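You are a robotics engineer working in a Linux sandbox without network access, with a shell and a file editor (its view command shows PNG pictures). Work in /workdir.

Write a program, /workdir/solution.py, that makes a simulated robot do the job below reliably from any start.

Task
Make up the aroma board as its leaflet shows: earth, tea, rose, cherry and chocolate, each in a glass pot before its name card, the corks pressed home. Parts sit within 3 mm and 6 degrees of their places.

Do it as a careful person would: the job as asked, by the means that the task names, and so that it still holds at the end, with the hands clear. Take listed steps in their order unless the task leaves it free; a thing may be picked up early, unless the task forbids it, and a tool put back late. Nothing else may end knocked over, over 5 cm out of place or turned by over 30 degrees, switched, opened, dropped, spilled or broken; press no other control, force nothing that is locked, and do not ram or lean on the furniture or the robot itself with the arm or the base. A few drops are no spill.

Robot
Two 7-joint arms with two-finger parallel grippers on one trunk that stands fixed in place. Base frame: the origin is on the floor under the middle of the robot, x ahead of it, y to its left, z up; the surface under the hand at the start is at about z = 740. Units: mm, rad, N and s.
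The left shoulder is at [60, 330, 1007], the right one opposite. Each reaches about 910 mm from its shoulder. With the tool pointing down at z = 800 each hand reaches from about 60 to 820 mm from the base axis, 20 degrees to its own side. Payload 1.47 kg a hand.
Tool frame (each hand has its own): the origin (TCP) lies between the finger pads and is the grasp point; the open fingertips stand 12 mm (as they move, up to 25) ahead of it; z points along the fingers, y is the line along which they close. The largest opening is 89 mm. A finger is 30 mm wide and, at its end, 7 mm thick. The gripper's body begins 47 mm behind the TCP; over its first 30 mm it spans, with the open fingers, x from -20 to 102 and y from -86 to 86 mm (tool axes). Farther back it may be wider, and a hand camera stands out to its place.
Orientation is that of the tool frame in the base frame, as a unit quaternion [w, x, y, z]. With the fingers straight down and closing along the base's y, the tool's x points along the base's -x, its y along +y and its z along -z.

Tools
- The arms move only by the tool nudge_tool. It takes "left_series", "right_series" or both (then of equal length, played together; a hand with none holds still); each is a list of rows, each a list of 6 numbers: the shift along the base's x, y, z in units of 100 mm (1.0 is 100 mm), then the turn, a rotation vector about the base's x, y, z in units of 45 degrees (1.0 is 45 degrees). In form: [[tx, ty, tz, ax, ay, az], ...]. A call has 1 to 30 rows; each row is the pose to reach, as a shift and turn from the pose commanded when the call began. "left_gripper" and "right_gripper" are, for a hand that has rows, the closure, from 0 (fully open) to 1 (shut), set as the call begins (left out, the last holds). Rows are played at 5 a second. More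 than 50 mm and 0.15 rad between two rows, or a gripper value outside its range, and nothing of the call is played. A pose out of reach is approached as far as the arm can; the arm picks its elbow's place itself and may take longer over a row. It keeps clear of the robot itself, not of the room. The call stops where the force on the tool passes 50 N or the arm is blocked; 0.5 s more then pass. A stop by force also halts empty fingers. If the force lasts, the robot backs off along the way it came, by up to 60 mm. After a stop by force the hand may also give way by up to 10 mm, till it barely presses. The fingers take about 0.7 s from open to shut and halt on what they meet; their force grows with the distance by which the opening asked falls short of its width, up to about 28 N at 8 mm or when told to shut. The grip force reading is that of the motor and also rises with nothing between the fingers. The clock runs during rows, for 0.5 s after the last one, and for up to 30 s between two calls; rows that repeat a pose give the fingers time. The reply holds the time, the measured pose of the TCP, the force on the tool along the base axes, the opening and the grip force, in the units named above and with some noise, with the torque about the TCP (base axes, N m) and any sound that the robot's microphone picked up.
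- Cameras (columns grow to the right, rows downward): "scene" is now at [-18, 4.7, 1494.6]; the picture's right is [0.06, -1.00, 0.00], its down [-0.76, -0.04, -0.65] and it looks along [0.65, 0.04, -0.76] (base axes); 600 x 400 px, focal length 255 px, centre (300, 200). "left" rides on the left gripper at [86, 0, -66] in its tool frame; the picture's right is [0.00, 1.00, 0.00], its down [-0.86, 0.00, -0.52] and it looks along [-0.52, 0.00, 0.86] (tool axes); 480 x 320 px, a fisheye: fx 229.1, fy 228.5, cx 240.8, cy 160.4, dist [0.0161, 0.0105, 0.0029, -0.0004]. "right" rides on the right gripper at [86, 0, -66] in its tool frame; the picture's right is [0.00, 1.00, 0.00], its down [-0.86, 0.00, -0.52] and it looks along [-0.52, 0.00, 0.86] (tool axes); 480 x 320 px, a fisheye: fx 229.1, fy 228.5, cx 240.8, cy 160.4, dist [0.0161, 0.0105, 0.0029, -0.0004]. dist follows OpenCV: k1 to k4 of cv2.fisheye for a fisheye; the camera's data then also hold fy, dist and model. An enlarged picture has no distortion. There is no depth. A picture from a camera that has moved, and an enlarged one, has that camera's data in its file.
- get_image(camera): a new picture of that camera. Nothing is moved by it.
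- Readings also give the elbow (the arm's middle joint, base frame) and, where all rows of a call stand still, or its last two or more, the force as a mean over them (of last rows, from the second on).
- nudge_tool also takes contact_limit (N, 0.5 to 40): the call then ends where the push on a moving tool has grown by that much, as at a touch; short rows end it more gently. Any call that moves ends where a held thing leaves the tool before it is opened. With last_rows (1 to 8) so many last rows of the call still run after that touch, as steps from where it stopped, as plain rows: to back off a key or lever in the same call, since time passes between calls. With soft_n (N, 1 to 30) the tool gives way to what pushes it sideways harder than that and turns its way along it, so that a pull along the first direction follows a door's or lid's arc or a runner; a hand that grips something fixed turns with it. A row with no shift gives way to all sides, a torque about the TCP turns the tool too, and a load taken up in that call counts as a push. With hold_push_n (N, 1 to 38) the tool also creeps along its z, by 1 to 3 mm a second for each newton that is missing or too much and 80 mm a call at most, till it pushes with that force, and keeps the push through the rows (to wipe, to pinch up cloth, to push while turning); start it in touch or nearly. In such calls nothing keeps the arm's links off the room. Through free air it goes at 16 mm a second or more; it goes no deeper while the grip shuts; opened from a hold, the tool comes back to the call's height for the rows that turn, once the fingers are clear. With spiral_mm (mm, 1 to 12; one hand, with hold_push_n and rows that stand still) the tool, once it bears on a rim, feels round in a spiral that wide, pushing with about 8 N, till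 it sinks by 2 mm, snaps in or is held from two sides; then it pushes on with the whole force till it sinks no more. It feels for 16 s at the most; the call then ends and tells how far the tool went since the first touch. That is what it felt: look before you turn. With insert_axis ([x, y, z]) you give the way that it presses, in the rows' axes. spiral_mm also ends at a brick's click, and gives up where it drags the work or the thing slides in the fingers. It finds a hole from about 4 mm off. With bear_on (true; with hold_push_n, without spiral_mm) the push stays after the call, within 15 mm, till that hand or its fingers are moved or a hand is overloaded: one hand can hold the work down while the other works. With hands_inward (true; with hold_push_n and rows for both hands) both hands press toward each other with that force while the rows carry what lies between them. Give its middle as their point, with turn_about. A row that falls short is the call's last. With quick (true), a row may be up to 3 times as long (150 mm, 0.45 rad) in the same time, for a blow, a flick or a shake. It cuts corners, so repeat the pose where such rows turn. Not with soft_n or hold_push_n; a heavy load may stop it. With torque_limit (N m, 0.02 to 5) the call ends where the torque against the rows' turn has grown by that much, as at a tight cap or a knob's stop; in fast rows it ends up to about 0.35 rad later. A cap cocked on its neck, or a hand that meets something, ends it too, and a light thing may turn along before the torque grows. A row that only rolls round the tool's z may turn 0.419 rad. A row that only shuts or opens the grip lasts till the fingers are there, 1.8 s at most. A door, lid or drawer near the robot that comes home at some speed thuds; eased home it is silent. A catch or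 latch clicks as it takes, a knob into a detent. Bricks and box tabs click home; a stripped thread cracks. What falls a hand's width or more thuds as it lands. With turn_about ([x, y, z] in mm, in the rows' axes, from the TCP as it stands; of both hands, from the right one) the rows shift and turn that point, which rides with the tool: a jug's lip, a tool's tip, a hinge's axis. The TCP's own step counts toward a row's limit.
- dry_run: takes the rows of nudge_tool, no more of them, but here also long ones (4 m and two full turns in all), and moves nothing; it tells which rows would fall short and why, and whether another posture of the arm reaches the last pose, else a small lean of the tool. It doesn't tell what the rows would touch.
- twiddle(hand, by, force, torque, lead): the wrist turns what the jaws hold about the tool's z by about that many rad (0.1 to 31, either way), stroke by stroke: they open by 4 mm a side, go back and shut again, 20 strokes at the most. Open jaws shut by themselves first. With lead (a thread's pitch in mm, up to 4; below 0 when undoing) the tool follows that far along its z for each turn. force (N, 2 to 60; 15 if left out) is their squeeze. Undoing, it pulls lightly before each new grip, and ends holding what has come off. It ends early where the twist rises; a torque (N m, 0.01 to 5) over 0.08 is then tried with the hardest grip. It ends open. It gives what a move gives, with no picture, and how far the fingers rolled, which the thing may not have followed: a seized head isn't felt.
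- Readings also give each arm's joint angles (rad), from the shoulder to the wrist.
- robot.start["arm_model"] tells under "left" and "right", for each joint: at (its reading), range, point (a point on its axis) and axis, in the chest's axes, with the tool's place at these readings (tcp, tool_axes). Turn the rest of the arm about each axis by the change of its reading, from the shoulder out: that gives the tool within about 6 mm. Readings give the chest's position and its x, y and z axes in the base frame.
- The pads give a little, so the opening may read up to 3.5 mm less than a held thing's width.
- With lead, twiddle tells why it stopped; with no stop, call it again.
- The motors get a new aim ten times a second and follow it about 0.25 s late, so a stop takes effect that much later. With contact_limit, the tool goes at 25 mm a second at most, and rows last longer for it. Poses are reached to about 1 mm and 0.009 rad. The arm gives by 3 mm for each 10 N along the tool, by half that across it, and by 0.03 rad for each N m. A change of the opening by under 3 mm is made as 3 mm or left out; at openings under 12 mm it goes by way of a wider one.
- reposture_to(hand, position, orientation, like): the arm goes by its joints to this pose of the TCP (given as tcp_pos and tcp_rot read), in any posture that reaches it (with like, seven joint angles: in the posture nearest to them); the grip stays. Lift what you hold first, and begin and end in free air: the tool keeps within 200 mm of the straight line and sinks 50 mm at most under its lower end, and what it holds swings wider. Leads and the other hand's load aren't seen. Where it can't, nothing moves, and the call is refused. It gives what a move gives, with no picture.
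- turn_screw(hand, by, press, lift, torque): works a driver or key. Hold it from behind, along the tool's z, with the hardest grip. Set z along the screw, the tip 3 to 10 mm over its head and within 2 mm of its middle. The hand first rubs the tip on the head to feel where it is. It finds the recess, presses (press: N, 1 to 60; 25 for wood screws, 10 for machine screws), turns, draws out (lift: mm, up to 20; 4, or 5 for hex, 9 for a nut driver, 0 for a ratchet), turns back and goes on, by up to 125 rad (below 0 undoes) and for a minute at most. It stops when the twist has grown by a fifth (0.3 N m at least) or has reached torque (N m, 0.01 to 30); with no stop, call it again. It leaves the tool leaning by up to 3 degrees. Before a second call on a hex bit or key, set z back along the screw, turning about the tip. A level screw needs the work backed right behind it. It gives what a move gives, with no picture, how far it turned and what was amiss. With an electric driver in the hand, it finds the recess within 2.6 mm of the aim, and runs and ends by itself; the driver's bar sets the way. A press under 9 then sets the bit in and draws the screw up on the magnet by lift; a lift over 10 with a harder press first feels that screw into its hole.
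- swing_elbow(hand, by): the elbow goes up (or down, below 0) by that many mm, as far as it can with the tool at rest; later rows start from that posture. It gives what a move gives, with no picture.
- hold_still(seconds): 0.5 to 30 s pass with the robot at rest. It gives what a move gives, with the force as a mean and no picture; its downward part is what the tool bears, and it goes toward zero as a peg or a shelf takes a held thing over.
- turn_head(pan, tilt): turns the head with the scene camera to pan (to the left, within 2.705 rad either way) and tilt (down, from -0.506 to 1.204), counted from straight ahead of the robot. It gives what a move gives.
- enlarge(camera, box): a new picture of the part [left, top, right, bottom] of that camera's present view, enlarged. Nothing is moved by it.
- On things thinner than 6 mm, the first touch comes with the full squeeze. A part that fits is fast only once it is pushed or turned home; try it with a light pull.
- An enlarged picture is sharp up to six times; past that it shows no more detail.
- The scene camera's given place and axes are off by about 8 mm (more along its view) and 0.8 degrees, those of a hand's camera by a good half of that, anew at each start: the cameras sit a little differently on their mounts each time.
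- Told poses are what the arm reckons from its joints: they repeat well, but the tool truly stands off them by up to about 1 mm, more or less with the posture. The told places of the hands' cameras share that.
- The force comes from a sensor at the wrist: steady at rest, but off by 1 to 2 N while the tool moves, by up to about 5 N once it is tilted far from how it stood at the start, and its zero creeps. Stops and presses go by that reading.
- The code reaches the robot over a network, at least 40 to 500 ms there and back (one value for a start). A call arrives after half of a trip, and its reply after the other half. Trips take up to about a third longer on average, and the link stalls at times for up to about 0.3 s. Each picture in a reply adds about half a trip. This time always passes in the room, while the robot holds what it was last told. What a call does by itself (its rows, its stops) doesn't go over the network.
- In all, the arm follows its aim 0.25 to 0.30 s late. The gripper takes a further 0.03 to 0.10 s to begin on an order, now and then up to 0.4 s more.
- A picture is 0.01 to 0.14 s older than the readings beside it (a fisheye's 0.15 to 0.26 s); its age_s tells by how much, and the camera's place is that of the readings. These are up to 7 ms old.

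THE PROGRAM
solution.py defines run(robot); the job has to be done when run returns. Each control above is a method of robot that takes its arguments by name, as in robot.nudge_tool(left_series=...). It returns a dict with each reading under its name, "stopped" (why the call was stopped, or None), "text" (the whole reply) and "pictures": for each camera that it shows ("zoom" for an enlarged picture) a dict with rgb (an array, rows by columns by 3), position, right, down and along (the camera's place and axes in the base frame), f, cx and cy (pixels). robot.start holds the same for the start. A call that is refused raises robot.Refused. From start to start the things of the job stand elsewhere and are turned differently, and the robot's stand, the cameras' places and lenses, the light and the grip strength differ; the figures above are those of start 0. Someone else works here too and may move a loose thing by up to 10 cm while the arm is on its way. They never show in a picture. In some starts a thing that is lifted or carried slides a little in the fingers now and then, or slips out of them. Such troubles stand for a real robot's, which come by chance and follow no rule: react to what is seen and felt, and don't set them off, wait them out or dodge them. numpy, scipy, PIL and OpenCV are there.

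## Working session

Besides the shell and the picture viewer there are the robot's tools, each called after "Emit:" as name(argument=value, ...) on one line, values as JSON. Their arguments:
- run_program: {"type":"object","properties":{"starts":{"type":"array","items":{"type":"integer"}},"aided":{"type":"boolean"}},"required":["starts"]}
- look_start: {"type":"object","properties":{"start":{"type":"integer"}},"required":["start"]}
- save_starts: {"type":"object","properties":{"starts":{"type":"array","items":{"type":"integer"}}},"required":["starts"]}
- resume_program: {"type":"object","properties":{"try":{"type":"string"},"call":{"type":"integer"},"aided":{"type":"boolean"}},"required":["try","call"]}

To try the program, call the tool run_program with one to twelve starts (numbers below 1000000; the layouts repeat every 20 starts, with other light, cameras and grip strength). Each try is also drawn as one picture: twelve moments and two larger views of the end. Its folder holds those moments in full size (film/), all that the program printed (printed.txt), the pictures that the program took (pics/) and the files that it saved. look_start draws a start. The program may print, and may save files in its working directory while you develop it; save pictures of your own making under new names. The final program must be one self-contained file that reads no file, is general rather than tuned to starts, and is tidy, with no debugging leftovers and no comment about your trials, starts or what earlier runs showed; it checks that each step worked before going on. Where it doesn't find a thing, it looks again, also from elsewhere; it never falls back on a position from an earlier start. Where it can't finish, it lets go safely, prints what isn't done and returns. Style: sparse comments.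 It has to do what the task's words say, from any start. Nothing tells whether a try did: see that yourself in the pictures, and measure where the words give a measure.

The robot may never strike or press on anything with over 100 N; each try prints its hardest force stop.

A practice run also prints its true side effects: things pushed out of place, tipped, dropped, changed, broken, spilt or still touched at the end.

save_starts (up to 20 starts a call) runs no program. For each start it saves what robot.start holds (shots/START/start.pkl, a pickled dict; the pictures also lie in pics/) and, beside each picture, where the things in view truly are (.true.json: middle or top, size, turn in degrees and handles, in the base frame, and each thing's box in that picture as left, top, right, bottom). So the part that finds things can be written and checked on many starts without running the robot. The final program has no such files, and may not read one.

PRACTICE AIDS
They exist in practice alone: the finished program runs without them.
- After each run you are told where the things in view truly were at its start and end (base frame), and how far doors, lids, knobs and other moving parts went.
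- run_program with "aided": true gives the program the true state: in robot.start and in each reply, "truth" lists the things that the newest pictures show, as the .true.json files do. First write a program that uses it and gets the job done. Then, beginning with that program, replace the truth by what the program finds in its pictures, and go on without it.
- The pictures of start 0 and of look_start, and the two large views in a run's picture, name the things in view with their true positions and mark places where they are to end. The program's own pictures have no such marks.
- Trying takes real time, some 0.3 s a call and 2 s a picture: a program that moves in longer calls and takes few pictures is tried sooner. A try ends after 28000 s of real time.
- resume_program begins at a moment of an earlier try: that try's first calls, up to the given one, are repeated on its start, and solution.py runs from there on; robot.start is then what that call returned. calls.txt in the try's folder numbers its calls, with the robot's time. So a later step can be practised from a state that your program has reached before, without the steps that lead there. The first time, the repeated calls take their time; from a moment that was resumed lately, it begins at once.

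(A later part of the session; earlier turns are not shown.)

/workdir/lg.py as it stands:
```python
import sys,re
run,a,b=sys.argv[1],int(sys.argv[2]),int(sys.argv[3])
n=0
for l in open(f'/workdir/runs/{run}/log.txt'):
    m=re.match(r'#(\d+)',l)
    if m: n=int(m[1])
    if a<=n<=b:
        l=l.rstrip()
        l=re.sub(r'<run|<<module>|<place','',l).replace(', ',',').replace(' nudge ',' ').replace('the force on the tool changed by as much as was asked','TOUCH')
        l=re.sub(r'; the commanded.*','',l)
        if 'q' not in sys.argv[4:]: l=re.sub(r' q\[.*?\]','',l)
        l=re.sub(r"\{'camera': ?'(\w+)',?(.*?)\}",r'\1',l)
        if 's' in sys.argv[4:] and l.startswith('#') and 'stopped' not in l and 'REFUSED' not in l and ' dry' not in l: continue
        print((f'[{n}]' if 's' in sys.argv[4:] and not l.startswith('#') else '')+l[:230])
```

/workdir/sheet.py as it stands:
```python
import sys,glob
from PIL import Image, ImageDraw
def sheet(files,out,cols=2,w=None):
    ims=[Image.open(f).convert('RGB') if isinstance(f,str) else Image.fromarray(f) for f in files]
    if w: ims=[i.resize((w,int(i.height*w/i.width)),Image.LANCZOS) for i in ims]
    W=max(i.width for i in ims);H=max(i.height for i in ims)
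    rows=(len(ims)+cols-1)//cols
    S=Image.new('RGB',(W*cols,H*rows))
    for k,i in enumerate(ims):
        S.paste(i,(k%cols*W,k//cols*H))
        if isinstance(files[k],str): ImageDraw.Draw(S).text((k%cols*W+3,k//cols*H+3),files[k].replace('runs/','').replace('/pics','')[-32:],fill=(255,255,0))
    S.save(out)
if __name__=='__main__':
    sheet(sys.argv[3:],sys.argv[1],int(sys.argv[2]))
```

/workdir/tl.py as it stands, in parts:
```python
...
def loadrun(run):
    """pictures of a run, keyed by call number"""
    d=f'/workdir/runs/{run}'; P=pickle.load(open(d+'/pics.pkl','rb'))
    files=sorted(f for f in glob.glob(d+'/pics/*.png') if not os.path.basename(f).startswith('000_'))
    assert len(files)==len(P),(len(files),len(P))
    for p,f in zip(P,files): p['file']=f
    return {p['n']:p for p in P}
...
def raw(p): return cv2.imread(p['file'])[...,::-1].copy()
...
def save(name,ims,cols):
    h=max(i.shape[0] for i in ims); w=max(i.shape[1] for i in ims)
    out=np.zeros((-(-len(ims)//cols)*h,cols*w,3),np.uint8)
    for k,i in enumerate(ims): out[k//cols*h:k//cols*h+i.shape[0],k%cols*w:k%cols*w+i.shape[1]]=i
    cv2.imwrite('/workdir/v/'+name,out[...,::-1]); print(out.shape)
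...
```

```bash
cd /workdir && python lg.py 012_start0 131 137 | cut -c1-200; echo; python lg.py 012_start1 550 556 | cut -c1-200; echo; python lg.py 012_start5 244 248 | cut -c1-200; echo;  python lg.py 012_start7 455 461 | cut -c1-200; echo;  python lg.py 012_start10 248 294 q | cut -c1-240
```

```text
#131 t199.5 r feel<fetch [755.6,-29.8,826.9] e[-0.4,0.3,-1.2] F[-0.5,-0.4,0.0] w63.9/0.1
#132 t201.1 r set_opening<grip<fetch [755.8,-29.9,827.4] e[-0.2,0.2,-0.7] F[-0.8,-0.4,-0.1] w50.1/18.4
#133 t202.9 r move<fetch [756.0,-30.1,847.5] e[0.0,-0.0,-0.6] F[-0.8,-0.3,-0.4] w50.1/18.0
  * fetch cost3.2 width50.0 head0 load card:cherry@[-21.2,0.0,30.3] rot[-171.7,-0.0,-54.1] s1.00 q0.95
#135 t204.4 r move<travel<deliver [755.7,-30.4,871.5] e[-0.3,-0.3,-0.5] F[-0.7,-0.6,-0.6] w50.1/18.8
#136 t205.9 r move<travel<deliver [665.8,-22.9,872.0] e[-0.4,-0.5,-1.0] F[-0.6,-0.8,-0.3] w46.5/0.1 stopped in row 5 (right hand): the held thing left the tool
!! cherry card: stopped in row 5 (right hand): the held thing left the tool
#137 t207.1 r rise<recover [666.3,-23.0,887.8] e[0.5,-0.1,-0.2] F[-0.7,-0.3,-0.4] w46.5/0.0

#550 t821.6 r move<travel<fetch [541.7,-284.6,844.1] e[1.1,0.7,-0.1] F[0.1,-0.3,0.7] w72.7/0.1
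#551 pic right look<confirm<fetch
  * confirm cork@[545.0,-285.6,760.9] rot[0.0,0.0,0.0] s1.00 q1.09 TRUE d[1.0,0.4,-1.1] tilt0 yaw22.0
#552 t823.3 r move<fetch [541.6,-285.3,822.7] e[0.6,0.3,-0.4] F[0.1,-0.2,0.6] w60.8/0.1
#553 t826.1 r feel<fetch [541.5,-285.2,784.7] e[0.5,0.4,-0.4] F[-0.2,-0.2,0.7] w60.8/0.1
#554 t827.6 r set_opening<grip<fetch [541.5,-285.1,785.0] e[0.5,0.5,-0.1] F[-0.1,0.0,0.6] w46.8/18.3
#555 t829.4 r move<fetch [541.0,-285.0,804.6] e[0.0,0.6,-0.5] F[0.1,-0.4,0.5] w43.9/0.0 stopped in row 5 (right hand): the held thing left the tool
!! cherry cork: stopped in row 5 (right hand): the held thing left the tool
#556 t830.9 r rise<recover [541.2,-285.1,886.6] e[0.2,-0.1,0.4] F[0.0,-0.3,0.2] w43.9/0.0

#244 t430.9 l set_opening<grip<fetch [490.3,365.7,801.0] e[0.2,-0.7,0.1] F[0.9,-0.4,-0.4] w46.0/18.5
#245 t433.0 l move<fetch [490.3,366.0,820.3] e[0.2,-0.4,-0.6] F[0.8,-0.4,-0.9] w46.0/18.6
  * fetch cost1.1 width46.0 head0 load pot@[-2.4,0.0,25.2] rot[179.8,0.0,7.9] s1.00 q1.08
#247 t435.0 l move<travel<deliver [490.3,366.2,840.6] e[0.2,-0.2,-0.0] F[0.8,-0.9,-0.4] w41.6/0.1 stopped in row 2 (left hand): the held thing left the tool
!! rose pot: stopped in row 2 (left hand): the held thing left the tool
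#248 t436.7 l rise<recover [490.1,365.9,887.1] e[-0.2,-0.3,0.1] F[1.3,-0.8,-0.3] w41.6/0.0

#455 t667.6 l feel<fetch [434.7,-13.4,775.4] e[-0.2,-0.4,0.4] F[0.3,-0.3,-0.1] w60.8/0.0
#456 t669.3 l set_opening<grip<fetch [434.2,-13.4,775.3] e[-0.7,-0.4,0.3] F[0.0,-0.3,0.1] w46.8/18.1
#457 t671.2 l move<fetch [434.5,-13.1,795.6] e[-0.4,-0.1,0.6] F[0.0,-0.1,-0.3] w46.8/17.7
  * fetch cost0.1 width47.0 head-30 load cork@[0.1,0.0,24.9] rot[179.3,0.0,15.7] s0.98 q1.01
#459 t673.0 l move<travel<deliver [434.3,-13.4,830.1] e[-0.6,-0.4,0.2] F[-0.1,0.0,-0.2] w46.8/18.3
#460 t674.7 l move<travel<deliver [477.8,91.5,844.9] e[-62.9,-150.9,-22.0] F[-0.2,-0.1,-0.6] w44.1/0.2 stopped in row 6 (left hand): the held thing left the tool
!! earth cork: stopped in row 6 (left hand): the held thing left the tool
#461 t676.2 l rise<recover [477.7,91.5,886.6] e[-0.1,0.0,0.2] F[0.2,-0.2,0.0] w44.1/0.0

#248 pic scene head_view<survey
#249 pic scene head_view<survey
#250 pic scene head_view<survey
  * keep_best
      pot@[516.4,141.7,774.7] rot[0.0,0.5,-0.0] s1.00 q1.02
      pot@[487.4,364.5,774.9] rot[0.0,0.4,0.0] s1.00 q0.81
      pot@[734.6,352.0,775.0] rot[0.3,0.3,-0.0] s1.00 q0.75
      pot@[755.3,231.9,775.0] rot[0.5,0.5,-0.0] s1.00 q0.75
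      pot@[602.4,402.8,771.2] rot[-14.0,15.7,88.3] s1.00 q0.71
      aroma:tea@[444.2,105.8,750.4] rot[-0.0,0.0,-0.0] s1.00 q0.91 k1.11
      aroma:rose@[432.5,-5.3,750.4] rot[-0.0,0.0,-0.0] s1.00 q0.85 k1.01
      aroma:cherry@[503.9,-170.8,760.4] rot[0.0,0.0,0.0] s1.00 q0.83 k0.96
      aroma:earth@[507.5,-218.9,760.4] rot[0.0,0.0,0.0] s1.00 q0.76 k1.06
      aroma:chocolate@[479.2,-3.6,760.4] rot[0.0,0.0,0.0] s0.96 q0.54 k1.00
      cork@[644.3,-279.6,760.6] rot[0.2,0.1,0.0] s1.00 q1.01
      cork@[466.8,-284.6,754.9] rot[32.9,0.7,-176.7] s1.00 q0.95
      cork@[626.2,-363.4,760.7] rot[0.7,0.2,-0.0] s1.00 q0.93
      cork@[502.2,-372.6,760.8] rot[0.4,0.3,-0.0] s1.00 q0.88
      cork@[721.9,-364.3,760.7] rot[0.5,0.4,-0.0] s0.98 q0.87
  * choose ==== pot 0 pot@[734.6,352.0,775.0] rot[0.0,0.0,0.0] s1.00 q0.75 left cost0.2 aside=False
#252 t370.7 l move<travel<spot [678.6,352.4,903.9] e[0.6,0.4,0.2] F[0.1,0.2,0.1] w88.7/0.1 q[-0.2,0.3,0.1,2.0,-0.1,0.4,-0.0]
#253 pic left look<spot<fetch
  * spot pot@[734.3,352.5,772.8] rot[0.0,0.0,0.0] s1.00 q1.09 TRUE d[0.3,0.5,-3.2] tilt0 yaw-78.0
#255 t373.3 l move<travel<fetch [734.5,352.8,856.2] e[0.2,0.3,0.3] F[0.2,0.0,0.3] w72.1/0.0 q[-0.1,0.6,0.1,1.6,-0.1,0.7,0.0]
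#256 pic left look<confirm<fetch
  * confirm pot@[734.3,352.7,774.8] rot[0.0,0.0,0.0] s1.00 q1.09 TRUE d[0.3,0.7,-1.2] tilt0 yaw-78.0
#257 t375.0 l move<fetch [734.0,352.7,838.6] e[-0.3,-0.0,0.6] F[0.1,-0.2,0.0] w60.0/0.1 q[-0.1,0.7,0.1,1.6,-0.1,0.6,0.0]
#258 t377.8 l feel<fetch [734.2,352.6,799.9] e[-0.1,-0.1,-0.1] F[0.0,0.2,0.3] w60.0/0.0 q[-0.1,0.7,0.1,1.6,-0.1,0.6,0.0]
#259 t379.9 l set_opening<grip<fetch [734.3,353.1,800.6] e[0.0,0.4,0.6] F[-0.1,0.5,0.3] w45.2/16.6 q[-0.1,0.7,0.1,1.6,-0.1,0.6,0.0]
#260 t381.7 l move<fetch [733.8,353.1,819.9] e[-0.5,0.4,-0.1] F[0.2,-0.3,-0.3] w45.2/16.8 q[-0.1,0.7,0.1,1.6,-0.1,0.6,0.0]
  * fetch cost0.2 width46.0 head0 load pot@[-6.7,0.0,24.9] rot[178.5,0.0,23.5] s1.00 q1.09
#262 t383.6 l move<travel<deliver [734.2,353.3,869.6] e[-0.1,0.6,0.1] F[-0.1,0.1,-0.5] w45.2/16.3 q[-0.1,0.6,0.1,1.6,-0.1,0.7,0.0]
#263 t387.0 l move<travel<deliver [551.3,160.1,869.3] e[0.1,0.5,-0.2] F[0.1,0.0,-0.2] w45.2/16.7 q[0.1,0.2,0.2,2.3,-0.1,0.5,0.2]
#264 t388.9 l move<travel<deliver [552.1,159.8,852.4] e[0.9,0.2,6.2] F[0.0,0.0,1.0] w45.2/16.3 q[0.1,0.2,0.2,2.3,-0.1,0.4,0.2] stopped in row 5 (left hand): TOUCH
!! earth pot: stopped in row 5 (left hand): TOUCH
#265 t390.3 l rise<recover [551.7,159.9,886.4] e[0.5,0.3,-0.0] F[0.1,-0.1,-0.7] w45.2/16.3 q[0.1,0.1,0.3,2.2,-0.1,0.5,0.2]
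#267 t391.8 l move<travel<deliver [551.6,159.8,868.8] e[0.4,0.2,-0.7] F[0.2,-0.5,-0.6] w45.2/16.9 q[0.1,0.2,0.2,2.3,-0.1,0.5,0.2]
#268 t393.7 l move<travel<deliver [553.0,159.6,852.0] e[1.8,-0.0,5.8] F[0.3,-0.1,-0.3] w45.2/16.6 q[0.1,0.2,0.2,2.3,-0.1,0.4,0.2] stopped in row 5 (left hand): TOUCH
!! earth pot: stopped in row 5 (left hand): TOUCH
#269 t395.1 l rise<recover [553.2,159.4,886.8] e[2.0,-0.2,0.4] F[0.3,-0.1,-0.6] w45.2/16.9 q[0.1,0.1,0.2,2.2,-0.1,0.5,0.2]
#271 t399.0 l move<travel<set_aside<put_down [441.0,-79.9,869.5] e[1.0,0.1,0.0] F[0.1,0.1,-0.1] w45.2/16.9 q[0.5,0.3,0.4,2.0,-0.4,0.6,0.9]
#272 t402.4 l move<travel<set_aside<put_down [442.1,-79.4,810.4] e[2.1,0.6,0.6] F[-0.1,-0.3,-0.4] w45.2/16.1 q[0.6,0.4,0.3,2.1,-0.5,0.5,1.0]
#273 pic left look<set_aside<put_down
  * check_load pot@[-5.9,-0.1,24.1] rot[-178.2,-0.0,-25.3] s1.00 q1.09 TRUE d[0.6,0.7,-0.4] tilt2 yaw-93.0
#274 t404.2 l move<set_aside<put_down [441.1,-79.5,799.7] e[1.6,0.4,0.0] F[0.3,-0.1,-0.5] w45.2/16.9 q[0.6,0.4,0.3,2.1,-0.6,0.5,1.1]
#275 t405.9 l feel<set_aside<put_down [440.4,-80.4,790.5] e[0.9,-0.5,10.8] F[-0.1,-0.3,-0.1] w45.2/16.4 q[0.6,0.5,0.2,2.1,-0.6,0.4,1.1] stopped in row 4 (left hand): TOUCH
#276 t407.4 l set_opening<let_go<set_aside<put_down [441.5,-79.7,790.5] e[2.0,0.2,-0.0] F[0.0,-0.1,0.1] w57.6/0.0 q[0.6,0.5,0.2,2.1,-0.6,0.4,1.1]
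#277 t408.9 l move<let_go<set_aside<put_down [441.0,-79.5,840.0] e[1.5,0.4,-0.5] F[0.0,0.1,0.1] w57.6/0.1 q[0.6,0.3,0.3,2.1,-0.5,0.5,1.0]
  * choose ==== pot 0 pot@[441.5,-80.6,765.7] rot[0.0,0.0,0.0] s1.00 q1.09 left cost0.2 aside=False
#279 t412.5 l move<travel<spot [393.5,-52.4,893.8] e[1.0,-0.1,-0.6] F[0.6,0.0,-0.1] w88.7/0.0 q[0.5,0.0,0.4,2.4,-0.5,0.3,0.8]
#280 pic left look<spot<fetch
  * spot pot@[441.1,-80.3,762.2] rot[0.0,0.0,0.0] s1.00 q1.09 TRUE d[1.1,0.7,-3.8] tilt0 yaw-93.0
#282 t415.3 l move<travel<fetch [442.9,-80.3,845.1] e[1.8,-0.0,-0.2] F[0.3,-0.5,1.0] w71.6/0.1 q[0.5,0.3,0.4,2.1,-0.4,0.5,0.6]
#283 pic left look<confirm<fetch
  * confirm pot@[440.5,-80.0,765.1] rot[0.0,0.0,0.0] s1.00 q1.09 TRUE d[0.5,1.0,-0.9] tilt0 yaw-93.0
#284 t417.0 l move<fetch [441.7,-79.9,828.0] e[1.2,0.1,-0.2] F[0.1,0.1,0.2] w59.7/0.1 q[0.5,0.4,0.3,2.1,-0.4,0.5,0.6]
#285 t419.8 l feel<fetch [441.6,-80.1,789.9] e[1.1,-0.1,-0.3] F[0.2,0.2,0.1] w59.7/0.1 q[0.5,0.5,0.3,2.1,-0.5,0.4,0.7]
#286 t421.9 l set_opening<grip<fetch [441.6,-80.3,790.1] e[1.1,-0.3,-0.1] F[0.6,-0.1,0.1] w45.6/16.8 q[0.5,0.5,0.3,2.1,-0.5,0.4,0.7]
#287 t423.7 l move<fetch [441.5,-79.8,810.4] e[1.0,0.2,0.2] F[0.3,-0.3,-0.4] w45.6/16.6 q[0.5,0.4,0.3,2.1,-0.5,0.4,0.7]
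  * fetch cost0.2 width46.0 head-30 load pot@[-7.5,0.0,23.9] rot[178.5,0.0,23.5] s1.00 q1.09
#289 t425.6 l move<travel<deliver [441.8,-79.7,868.9] e[1.3,0.3,0.1] F[0.3,-0.1,-0.5] w45.6/16.6 q[0.5,0.3,0.4,2.1,-0.4,0.6,0.6]
#290 t428.8 l move<travel<deliver [553.1,159.5,869.1] e[1.9,-0.1,0.3] F[0.0,-0.3,-0.7] w45.6/16.9 q[0.1,0.2,0.2,2.2,-0.1,0.5,0.2]
#291 t430.7 l move<travel<deliver [553.0,159.3,851.5] e[1.8,-0.3,6.0] F[0.2,-0.5,0.4] w45.6/16.7 q[0.1,0.2,0.2,2.3,-0.1,0.4,0.2] stopped in row 5 (left hand): TOUCH
!! earth pot: stopped in row 5 (left hand): TOUCH
#292 t432.1 l rise<recover [553.8,159.2,886.8] e[2.6,-0.4,0.4] F[0.3,0.1,-0.7] w45.6/16.4 q[0.1,0.1,0.2,2.2,-0.1,0.5,0.2]
#293 t433.7 l rise<park [553.7,159.2,970.3] e[2.5,-0.4,0.3] F[0.3,-0.1,-0.7] w45.6/16.1 q[0.1,-0.0,0.2,2.1,-0.0,0.8,0.1]
#294 t435.4 l repos reposture<park [519.6,522.0,1060.8] e[-0.4,2.0,0.8] F[-0.5,-0.2,-0.4] w45.6/16.8 q[-0.3,-0.0,-0.1,1.8,0.0,1.3,-0.0]
!! Not done: earth pot,tea pot,rose pot,cherry pot,chocolate pot,earth aroma,tea aroma,rose aroma,cherry aroma,chocolate aroma,earth cork,tea cork,rose cork,cherry cork,chocolate cork
```

```bash
cd /workdir && python lg.py 012_start3 622 677 q | cut -c1-240; echo; python lg.py 012_start5 594 628 s | cut -c1-200; echo; python lg.py 012_start9 462 530 s | cut -c1-200
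```

```text
#622 t792.4 r press [608.9,-3.1,854.2] e[-2.4,-2.9,-1.0] F[-0.4,-0.7,-0.1] w14.3/0.2 q[0.3,0.7,0.3,1.4,-0.2,1.1,0.4]
#623 t793.6 r move<press [608.6,-3.4,899.4] e[-2.4,-3.0,0.3] F[0.1,-0.5,-0.4] w14.3/0.1 q[0.3,0.7,0.3,1.3,-0.2,1.2,0.4]
  * press True
  * choose ==== cork 3 cork@[567.1,-403.2,751.8] rot[0.0,0.0,0.0] s0.99 q0.87 right cost1.9 aside=False
#625 t797.4 r move<travel<spot [510.4,-421.2,880.4] e[-2.1,-3.3,-0.2] F[-0.1,-0.6,0.0] w88.9/0.2 q[-0.2,-0.1,0.0,2.5,0.6,0.3,-1.0]
#626 pic right look<spot<fetch
  * spot cork@[569.9,-407.4,755.0] rot[-19.0,12.9,110.2] s0.82 q0.93
#628 t801.6 r move<travel<fetch [559.9,-399.0,834.0] e[-1.7,-2.3,-0.3] F[0.4,-0.4,0.0] w72.8/0.1 q[-0.2,0.3,0.2,2.2,-0.9,0.8,2.2]
#629 pic right look<confirm<fetch
  * confirm cork@[567.7,-401.4,755.2] rot[13.4,14.4,-85.3] s0.82 q0.93
#631 t803.7 r move<travel<fetch [559.2,-405.3,837.3] e[-2.1,-2.4,-0.1] F[-0.3,-0.3,-0.3] w60.7/0.1 q[-0.6,0.3,0.4,2.2,-0.2,0.6,1.2]
#632 t804.7 r move<fetch [561.0,-405.1,817.1] e[-1.8,-2.7,-0.3] F[-0.3,-0.7,0.0] w60.7/0.1 q[-0.5,0.3,0.4,2.2,-0.2,0.6,1.3]
#633 t807.5 r feel<fetch [563.7,-404.4,779.6] e[-2.0,-3.0,0.0] F[0.2,0.0,-0.1] w60.7/0.1 q[-0.5,0.4,0.3,2.2,-0.3,0.5,1.3]
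#634 t809.2 r set_opening<grip<fetch [563.4,-404.9,779.3] e[-2.3,-3.5,-0.3] F[-0.2,-0.2,0.0] w46.4/17.6 q[-0.5,0.4,0.3,2.2,-0.3,0.5,1.3]
#635 t810.9 r move<fetch [562.2,-404.9,799.4] e[-2.0,-3.0,-0.1] F[-0.3,-0.5,-0.4] w46.4/17.8 q[-0.5,0.3,0.4,2.2,-0.2,0.6,1.3]
  * fetch cost2.6 width47.0 head-72 load cork@[-3.1,0.0,24.3] rot[-177.3,-0.0,-31.3] s0.82 q0.93
#637 t812.4 r move<travel<deliver [562.3,-404.6,867.6] e[-1.9,-2.7,0.3] F[-0.1,-0.4,-0.5] w46.4/17.5 q[-0.5,0.2,0.4,2.1,-0.1,0.7,1.2]
#638 t816.0 r move<travel<deliver [552.7,-89.3,866.8] e[-2.7,-2.3,-0.2] F[-0.1,-0.3,-0.3] w46.4/18.2 q[-0.2,0.3,0.7,2.2,-0.6,0.4,0.6]
#639 pic right look<deliver
  * check_load cork@[-1.2,-0.7,24.2] rot[-177.1,-0.0,-32.1] s0.98 q0.93
  * find_seat [611.9,-71.1,815.1] board@[610.9,-0.2,777.1] rot[-0.0,-0.0,-0.1] s0.88 q0.00
#640 t819.1 r move<hover<insert<deliver [603.4,-77.1,866.3] e[-1.5,-3.5,-0.7] F[-0.2,-0.3,-0.5] w46.4/17.8 q[-0.2,0.4,0.6,2.0,-0.6,0.5,0.7]
#641 pic right look<hover<insert<deliver
  * check_load cork@[-0.9,-1.0,23.7] rot[-176.9,-0.1,-32.3] s0.78 q0.93
#642 t820.7 r move<settle<insert<deliver [602.6,-77.2,851.4] e[-2.2,-3.2,-0.2] F[0.0,-0.3,-0.3] w46.4/17.9 q[-0.1,0.5,0.6,2.0,-0.7,0.5,0.7]
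#643 t821.6 r move<settle<insert<deliver [604.5,-74.3,851.4] e[-1.9,-2.6,-0.2] F[-0.5,-0.1,-0.2] w46.4/17.9 q[-0.1,0.5,0.6,2.0,-0.7,0.5,0.7]
#644 t823.3 r feel<insert<deliver [604.6,-74.6,839.2] e[-1.8,-2.9,6.6] F[-0.2,-0.4,-0.4] w46.4/17.8 q[-0.1,0.5,0.6,2.0,-0.7,0.5,0.7] stopped in row 5 (right hand): TOUCH
#645 t824.7 r set_opening<let_go<deliver [604.4,-74.6,839.1] e[-2.0,-2.9,-0.2] F[-0.1,-0.5,-0.1] w54.3/0.1 q[-0.1,0.5,0.6,2.0,-0.7,0.5,0.7]
#646 t825.9 r move<let_go<deliver [603.9,-75.0,879.2] e[-2.5,-3.3,-0.1] F[-0.2,-0.3,0.0] w54.3/0.1 q[-0.2,0.4,0.6,2.0,-0.6,0.5,0.6]
!! cherry cork: the right hand fell short
#647 t826.8 r rise<recover [604.5,-74.6,887.1] e[-1.9,-2.9,0.0] F[0.0,-0.3,-0.2] w54.3/0.0 q[-0.2,0.4,0.6,2.0,-0.6,0.5,0.6]
  * choose ==== cork 3 cork@[466.1,-183.4,757.6] rot[-47.4,17.4,132.8] s0.63 q0.85 left cost4.0 aside=False
#648 t828.4 r rise<park<travel<spot [604.3,-75.2,970.6] e[-2.1,-3.5,0.6] F[-0.1,-0.4,0.0] w54.3/0.1 q[-0.2,0.3,0.7,1.9,-0.4,0.7,0.5]
#649 t830.8 r repos reposture<park<travel<spot [521.2,-518.5,1060.3] e[1.2,1.5,0.3] F[0.0,-0.2,-0.4] w54.3/0.1 q[-0.5,-0.0,0.1,1.8,0.0,1.3,-0.0]
#651 t836.5 l move<travel<spot [426.0,-143.0,886.4] e[-0.1,0.4,0.1] F[0.2,0.0,-0.3] w88.4/0.0 q[0.4,0.3,0.5,2.1,-0.6,0.4,0.6]
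#652 pic left look<spot<fetch
  * spot cork@[462.5,-179.3,752.7] rot[0.0,0.0,0.0] s0.88 q1.05 TRUE d[-0.5,-0.3,-4.3] tilt19 yaw-171.0
#654 t838.7 l move<travel<fetch [454.3,-176.5,833.5] e[-0.6,0.8,-0.4] F[-0.1,0.6,-0.2] w72.4/0.0 q[0.7,0.6,0.3,1.7,-0.7,0.7,1.2]
#655 pic left look<confirm<fetch
  * confirm cork@[463.5,-178.6,755.0] rot[28.3,0.0,-177.6] s0.88 q1.05 TRUE d[0.5,0.4,-2.0] tilt19 yaw-171.0
#657 t841.0 l move<travel<fetch [450.7,-181.5,833.8] e[-0.4,0.6,-0.8] F[0.1,0.4,-0.4] w60.5/0.0 q[0.8,0.6,0.2,1.7,-0.9,0.7,1.4]
#658 t842.0 l move<fetch [451.2,-179.9,814.1] e[-0.3,0.7,-0.6] F[0.3,0.2,-0.3] w60.5/0.0 q[0.8,0.6,0.2,1.7,-0.9,0.7,1.4]
#659 t844.5 l feel<fetch [452.2,-177.0,776.6] e[-0.1,0.6,-0.2] F[0.0,0.2,-0.1] w60.5/0.1 q[0.8,0.7,0.2,1.7,-0.9,0.6,1.5]
#660 t846.0 l set_opening<grip<fetch [452.0,-177.0,776.7] e[-0.3,0.6,-0.1] F[0.0,0.5,-0.1] w46.9/17.7 q[0.8,0.7,0.2,1.7,-0.9,0.6,1.5]
#661 t847.5 l move<fetch [451.3,-178.3,796.6] e[-0.6,0.9,-0.1] F[0.2,0.3,-0.3] w46.9/17.6 q[0.8,0.7,0.2,1.7,-0.9,0.6,1.4]
  * fetch cost1.5 width47.0 head-14 load cork@[0.2,0.0,24.6] rot[179.3,-0.0,15.7] s0.88 q1.05
#663 t848.9 l move<travel<deliver [451.6,-178.9,829.8] e[-0.3,0.3,-0.2] F[0.2,0.3,-0.2] w46.9/18.4 q[0.8,0.6,0.2,1.7,-0.9,0.7,1.4]
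#664 t851.1 l move<travel<deliver [542.4,-71.7,867.0] e[-0.2,0.4,-0.3] F[0.2,0.5,0.0] w46.9/18.0 q[0.4,0.6,0.4,1.6,-0.4,0.9,1.0]
#665 pic left look<deliver
  * check_load cork@[0.6,0.3,24.3] rot[-179.2,-0.0,-16.1] s1.00 q1.05 TRUE d[0.2,-0.0,-1.9] tilt1 yaw-156.0
!! cherry cork: the pot for cherry is not in its place
#666 t852.2 l rise<recover [542.3,-71.9,887.1] e[-0.3,0.2,0.0] F[0.2,0.3,-0.4] w46.9/18.1 q[0.4,0.5,0.4,1.6,-0.4,0.9,1.0]
#668 t854.6 l move<travel<set_aside<put_down [435.4,2.3,829.5] e[0.1,0.7,-0.6] F[0.2,0.3,-0.4] w46.9/18.3 q[0.3,0.2,0.4,2.3,-0.3,0.5,0.7]
#669 t856.8 l move<travel<set_aside<put_down [435.2,2.0,794.8] e[-0.1,0.4,-0.1] F[0.0,0.4,-0.3] w46.9/18.2 q[0.3,0.3,0.4,2.3,-0.4,0.5,0.8]
#670 pic left look<set_aside<put_down
  * check_load cork@[0.9,0.2,24.6] rot[-179.2,-0.0,-16.2] s0.96 q1.05 TRUE d[0.1,-0.5,-2.3] tilt1 yaw-171.0
#671 t858.2 l move<set_aside<put_down [435.1,2.0,785.5] e[-0.2,0.4,-0.2] F[-0.1,0.3,-0.2] w46.9/18.4 q[0.4,0.3,0.4,2.3,-0.5,0.4,0.8]
#672 t859.7 l feel<set_aside<put_down [435.3,2.3,773.8] e[-0.0,0.7,8.1] F[0.0,0.4,-0.1] w46.9/18.3 q[0.4,0.4,0.3,2.3,-0.5,0.4,0.9] stopped in row 5 (left hand): TOUCH
#673 t861.1 l set_opening<let_go<set_aside<put_down [435.3,2.3,773.8] e[-0.0,0.7,-0.1] F[-0.1,0.4,-0.3] w58.7/0.0 q[0.4,0.4,0.3,2.3,-0.5,0.4,0.9]
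#674 t862.3 l move<let_go<set_aside<put_down [435.6,2.6,824.4] e[0.3,1.0,0.5] F[0.0,0.0,-0.4] w58.7/0.0 q[0.3,0.2,0.4,2.3,-0.4,0.5,0.7]
  * choose ==== cork 3 cork@[440.2,0.9,749.7] rot[0.0,0.0,0.0] s0.96 q1.05 right cost0.2 aside=False
#675 t864.4 l rise<park<travel<spot [435.1,2.5,970.5] e[-0.2,0.9,0.5] F[0.0,0.2,-0.1] w58.7/0.0 q[0.3,-0.0,0.5,2.1,-0.1,0.9,0.5]
#676 t865.9 l repos reposture<park<travel<spot [518.0,523.3,1060.3] e[-2.0,3.3,0.3] F[-0.1,0.4,0.0] w58.7/0.0 q[-0.3,-0.0,-0.1,1.8,0.0,1.3,-0.1]
#677 t866.9 l move<park<travel<spot [522.2,516.4,1059.3] e[2.2,-3.6,-0.7] F[0.0,0.2,-0.2] w58.7/0.1 q[-0.3,-0.0,-0.1,1.8,-0.0,1.3,-0.0]
!! cherry cork: the left hand fell short
!! Not done: cherry cork,chocolate cork

[594]  * press True
[594]  * choose ==== cork 4 none
[599]  * keep_best
[599]      cork@[633.4,1.8,795.2] rot[-58.6,0.0,170.2] s0.00 q0.68
[599]  * choose ==== cork 4 cork@[633.4,1.8,795.2] rot[-58.6,0.0,170.2] s0.00 q0.68 right cost1.7 aside=False
[602]  * spot cork@[607.3,-70.3,767.7] rot[25.7,24.8,-89.3] s0.49 q0.65
[602]!! chocolate cork: the right hand can't take the cork there
[602]  * choose ==== cork 4 none
[607]  * keep_best
[607]      cork@[633.4,1.8,795.2] rot[-58.6,0.0,170.2] s0.00 q0.68
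[607]  * choose ==== cork 4 cork@[633.4,1.8,795.2] rot[-58.6,0.0,170.2] s0.00 q0.68 right cost1.7 aside=False
[610]  * spot cork@[607.5,-70.1,767.8] rot[26.6,25.0,-90.8] s0.52 q0.65
[610]!! chocolate cork: the right hand can't take the cork there
[610]  * choose ==== cork 4 none
[615]  * keep_best
[615]      cork@[633.4,1.8,795.2] rot[-58.6,0.0,170.2] s0.00 q0.67
[615]  * choose ==== cork 4 cork@[633.4,1.8,795.2] rot[-58.6,0.0,170.2] s0.00 q0.67 right cost1.7 aside=False
[618]!! chocolate cork: the cork isn't where it was
[618]  * choose ==== cork 4 none
[623]  * keep_best
[623]      cork@[633.4,1.8,795.2] rot[-58.6,0.0,170.2] s0.00 q0.68
[623]  * choose ==== cork 4 cork@[633.4,1.8,795.2] rot[-58.6,0.0,170.2] s0.00 q0.68 right cost1.7 aside=False
[626]  * spot cork@[612.0,76.6,761.5] rot[0.0,0.0,0.0] s0.48 q0.59
[626]!! chocolate cork: the right hand can't take the cork there
[628]!! Not done: chocolate cork

[463]  * check_load aroma:rose@[-2.2,-0.4,16.7] rot[-180.0,-0.0,-0.0] s1.00 q0.80 k1.06 TRUE d[-3.0,-0.4,-0.8] tilt0 yaw9.0
[469]  * inspect aroma:rose@[608.4,-205.0,777.0] rot[0.0,-0.0,-0.6] s1.00 q0.00 k1.05 off[0.5,-5.6,0.1] TRUE d[0.4,2.0,-5.0] tilt33 yaw9.0
[469]  * choose ==== aroma 3 aroma:cherry@[481.1,-454.0,760.9] rot[0.0,0.0,0.0] s1.00 q0.75 k0.97 right cost0.5 aside=False
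[472]  * spot aroma:cherry@[478.0,-452.0,750.9] rot[0.0,0.0,0.0] s1.00 q0.95 k0.98 TRUE d[-2.0,1.0,-10.1] tilt0 yaw97.0
[472]!! cherry aroma: the right hand can't take the aroma there
[472]  * choose ==== aroma 3 none
[477]  * keep_best
[477]      aroma:cherry@[481.0,-454.0,760.9] rot[0.0,0.0,0.0] s1.00 q0.74 k0.97
[477]      aroma:chocolate@[488.6,-535.1,760.9] rot[0.0,0.0,-0.0] s1.00 q0.57 k0.99
[477]      cork@[601.5,-430.0,761.3] rot[0.4,0.1,0.0] s1.00 q0.99
[477]      cork@[716.8,-514.9,761.3] rot[0.2,0.0,0.0] s1.00 q0.98
[477]      cork@[429.8,-174.8,751.2] rot[0.4,0.5,0.0] s0.96 q0.90
[477]      cork@[641.7,-570.0,761.2] rot[0.6,0.3,0.0] s1.00 q0.86
[477]      cork@[552.7,-617.2,751.3] rot[0.3,0.5,0.0] s0.97 q0.83
[477]  * choose ==== aroma 3 aroma:cherry@[481.0,-454.0,760.9] rot[0.0,0.0,0.0] s1.00 q0.74 k0.97 right cost0.5 aside=False
[480]  * spot aroma:cherry@[479.8,-452.5,760.8] rot[0.0,0.0,0.0] s1.00 q0.95 k0.95 TRUE d[-0.2,0.5,-0.2] tilt0 yaw97.0
[483]  * confirm aroma:cherry@[479.7,-452.4,760.9] rot[0.0,0.0,0.0] s1.00 q0.95 k0.96 TRUE d[-0.3,0.6,-0.1] tilt0 yaw97.0
[488]  * fetch cost0.2 width22.8 head-15 load aroma:cherry@[-0.1,0.0,19.2] rot[180.0,0.0,0.0] s1.00 q0.95 k0.96
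[491]  * check_load aroma:cherry@[-3.9,-0.4,23.3] rot[-180.0,-0.0,0.0] s0.94 q0.95 k1.03 TRUE d[-3.9,-0.2,-4.4] tilt0 yaw110.0
[491]  * find_seat [607.8,-270.0,776.9] board@[607.9,-199.4,776.9] rot[0.0,-0.0,-0.6] s0.91 q0.00
[493]  * check_load aroma:cherry@[-3.8,-0.8,23.3] rot[-180.0,-0.0,0.0] s1.00 q0.95 k1.03 TRUE d[-3.9,-0.2,-4.3] tilt0 yaw110.0
[499]  * inspect aroma:cherry@[604.0,-276.3,776.9] rot[0.0,-0.0,-0.6] s1.00 q0.00 k0.98 off[-3.2,-4.9,-0.0] TRUE d[0.0,0.7,-1.1] tilt79 yaw152.0
[499]  * choose ==== aroma 4 aroma:chocolate@[493.1,-536.8,760.9] rot[0.0,0.0,0.0] s1.00 q0.57 k0.99 right cost0.4 aside=False
[502]!! chocolate aroma: the aroma isn't where it was
[502]  * choose ==== aroma 4 none
[507]  * keep_best
[507]      aroma:chocolate@[488.8,-535.1,760.9] rot[0.0,0.0,-0.0] s0.97 q0.57 k0.99
[507]      cork@[601.5,-430.0,761.3] rot[0.4,0.1,-0.0] s1.00 q0.98
[507]      cork@[716.8,-515.0,761.3] rot[0.2,-0.0,-0.0] s1.00 q0.98
[507]      cork@[429.9,-174.7,751.2] rot[0.5,0.5,-0.0] s0.99 q0.90
[507]      cork@[641.8,-570.0,761.2] rot[0.6,0.2,-0.0] s1.00 q0.86
[507]      cork@[552.7,-617.2,751.3] rot[0.3,0.5,0.0] s0.99 q0.83
[507]  * choose ==== aroma 4 aroma:chocolate@[488.8,-535.1,760.9] rot[0.0,0.0,0.0] s0.97 q0.57 k0.99 right cost0.4 aside=False
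[510]!! chocolate aroma: the aroma isn't where it was
[510]  * choose ==== aroma 4 none
[515]  * keep_best
[515]      aroma:chocolate@[488.8,-535.1,760.9] rot[0.0,0.0,-0.0] s0.97 q0.57 k0.99
[515]      cork@[601.5,-430.0,761.3] rot[0.4,0.1,-0.0] s1.00 q0.99
[515]      cork@[716.8,-514.9,761.3] rot[0.2,-0.0,-0.0] s1.00 q0.98
[515]      cork@[429.8,-174.7,751.3] rot[0.4,0.5,0.0] s0.96 q0.90
[515]      cork@[641.7,-570.0,761.2] rot[0.5,0.2,-0.0] s1.00 q0.86
[515]      cork@[552.7,-617.2,751.3] rot[0.4,0.6,-0.0] s0.99 q0.83
[515]  * choose ==== aroma 4 aroma:chocolate@[488.8,-535.1,760.9] rot[0.0,0.0,0.0] s0.97 q0.57 k0.99 right cost0.4 aside=False
[518]!! chocolate aroma: the aroma isn't where it was
[518]  * choose ==== aroma 4 none
[523]  * keep_best
[523]      aroma:chocolate@[489.0,-535.0,760.9] rot[0.0,0.0,-0.0] s0.88 q0.57 k0.99
[523]      cork@[601.5,-430.0,761.3] rot[0.5,0.1,-0.0] s1.00 q0.99
[523]      cork@[716.8,-514.9,761.3] rot[0.2,0.0,-0.0] s1.00 q0.98
[523]      cork@[429.9,-174.8,751.2] rot[0.5,0.4,-0.0] s0.96 q0.90
[523]      cork@[641.7,-570.0,761.2] rot[0.6,0.3,-0.0] s1.00 q0.86
[523]      cork@[552.7,-617.2,751.3] rot[0.3,0.5,-0.0] s0.96 q0.83
[523]  * choose ==== aroma 4 aroma:chocolate@[489.0,-535.0,760.9] rot[0.0,0.0,0.0] s0.88 q0.57 k0.99 right cost0.4 aside=False
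[526]  * spot aroma:chocolate@[494.1,-540.2,760.8] rot[0.0,0.0,0.0] s0.94 q0.58 k0.94 TRUE d[2.1,-1.2,1.8] tilt0 yaw-130.0
[529]  * confirm aroma:chocolate@[489.3,-537.3,760.9] rot[0.0,0.0,0.0] s0.94 q0.58 k0.94 TRUE d[-2.7,1.7,1.9] tilt0 yaw-130.0
```

```bash
cd /workdir && python lg.py 012_start5 40 60 s | grep cork; python lg.py 012_start5 440 600 s | grep -E 'cork' | grep -E 'choose|      '; cat > u10.py <<'E'
from tl import *
R=loadrun('012_start5'); ims=[raw(R[n]) for n in (597,598,599)]
R=loadrun('012_start0'); ims+=[raw(R[n]) for n in (141,)]
save('a.png',ims,2)
E
python u10.py; python lg.py 012_start3 440 622 | grep -E ' r ' | awk '{print $1,$4,$6}' | cut -c1-60 | sed -n '1,200p' | awk 'NR%1==0' | paste - - - | column -t | cut -c1-200 | tail -42
```

```text
[49]      cork@[545.6,-332.9,761.2] rot[0.2,0.3,0.0] s1.00 q1.02
[49]      cork@[590.4,-236.8,761.2] rot[0.3,0.3,0.0] s1.00 q1.01
[49]      cork@[470.6,-233.8,755.5] rot[-28.9,3.8,136.8] s0.81 q0.98
[49]      cork@[767.6,-254.0,761.2] rot[0.1,0.1,0.0] s1.00 q0.92
[49]      cork@[662.7,-390.0,751.2] rot[0.1,-0.2,0.0] s0.51 q0.51
[452]      cork@[545.8,-333.0,761.0] rot[0.2,0.2,0.0] s1.00 q1.03
[452]      cork@[590.6,-236.9,760.9] rot[0.3,0.3,0.0] s1.00 q1.01
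[452]      cork@[470.5,-233.2,755.3] rot[-28.0,-0.3,138.9] s0.84 q0.97
[452]      cork@[767.9,-254.1,761.0] rot[0.1,0.1,-0.0] s1.00 q0.92
[452]      cork@[657.3,-382.9,765.2] rot[22.5,13.4,-131.1] s0.60 q0.57
[452]  * choose ==== cork 0 cork@[470.5,-233.2,755.3] rot[-30.1,5.0,158.6] s0.84 q0.97 left cost0.7 aside=False
[490]  * choose ==== cork 1 cork@[767.9,-254.1,761.0] rot[0.0,0.0,0.0] s1.00 q0.92 right cost0.6 aside=False
[527]  * choose ==== cork 2 cork@[591.2,-238.7,760.0] rot[0.0,0.0,0.0] s1.00 q1.01 right cost0.2 aside=False
[562]  * choose ==== cork 3 cork@[546.1,-332.5,761.2] rot[0.0,0.0,0.0] s1.00 q1.03 right cost0.2 aside=False
[594]  * choose ==== cork 4 none
[599]      cork@[633.4,1.8,795.2] rot[-58.6,0.0,170.2] s0.00 q0.68
[599]  * choose ==== cork 4 cork@[633.4,1.8,795.2] rot[-58.6,0.0,170.2] s0.00 q0.68 right cost1.7 aside=False
(800, 1200, 3)bash: column: command not found
```

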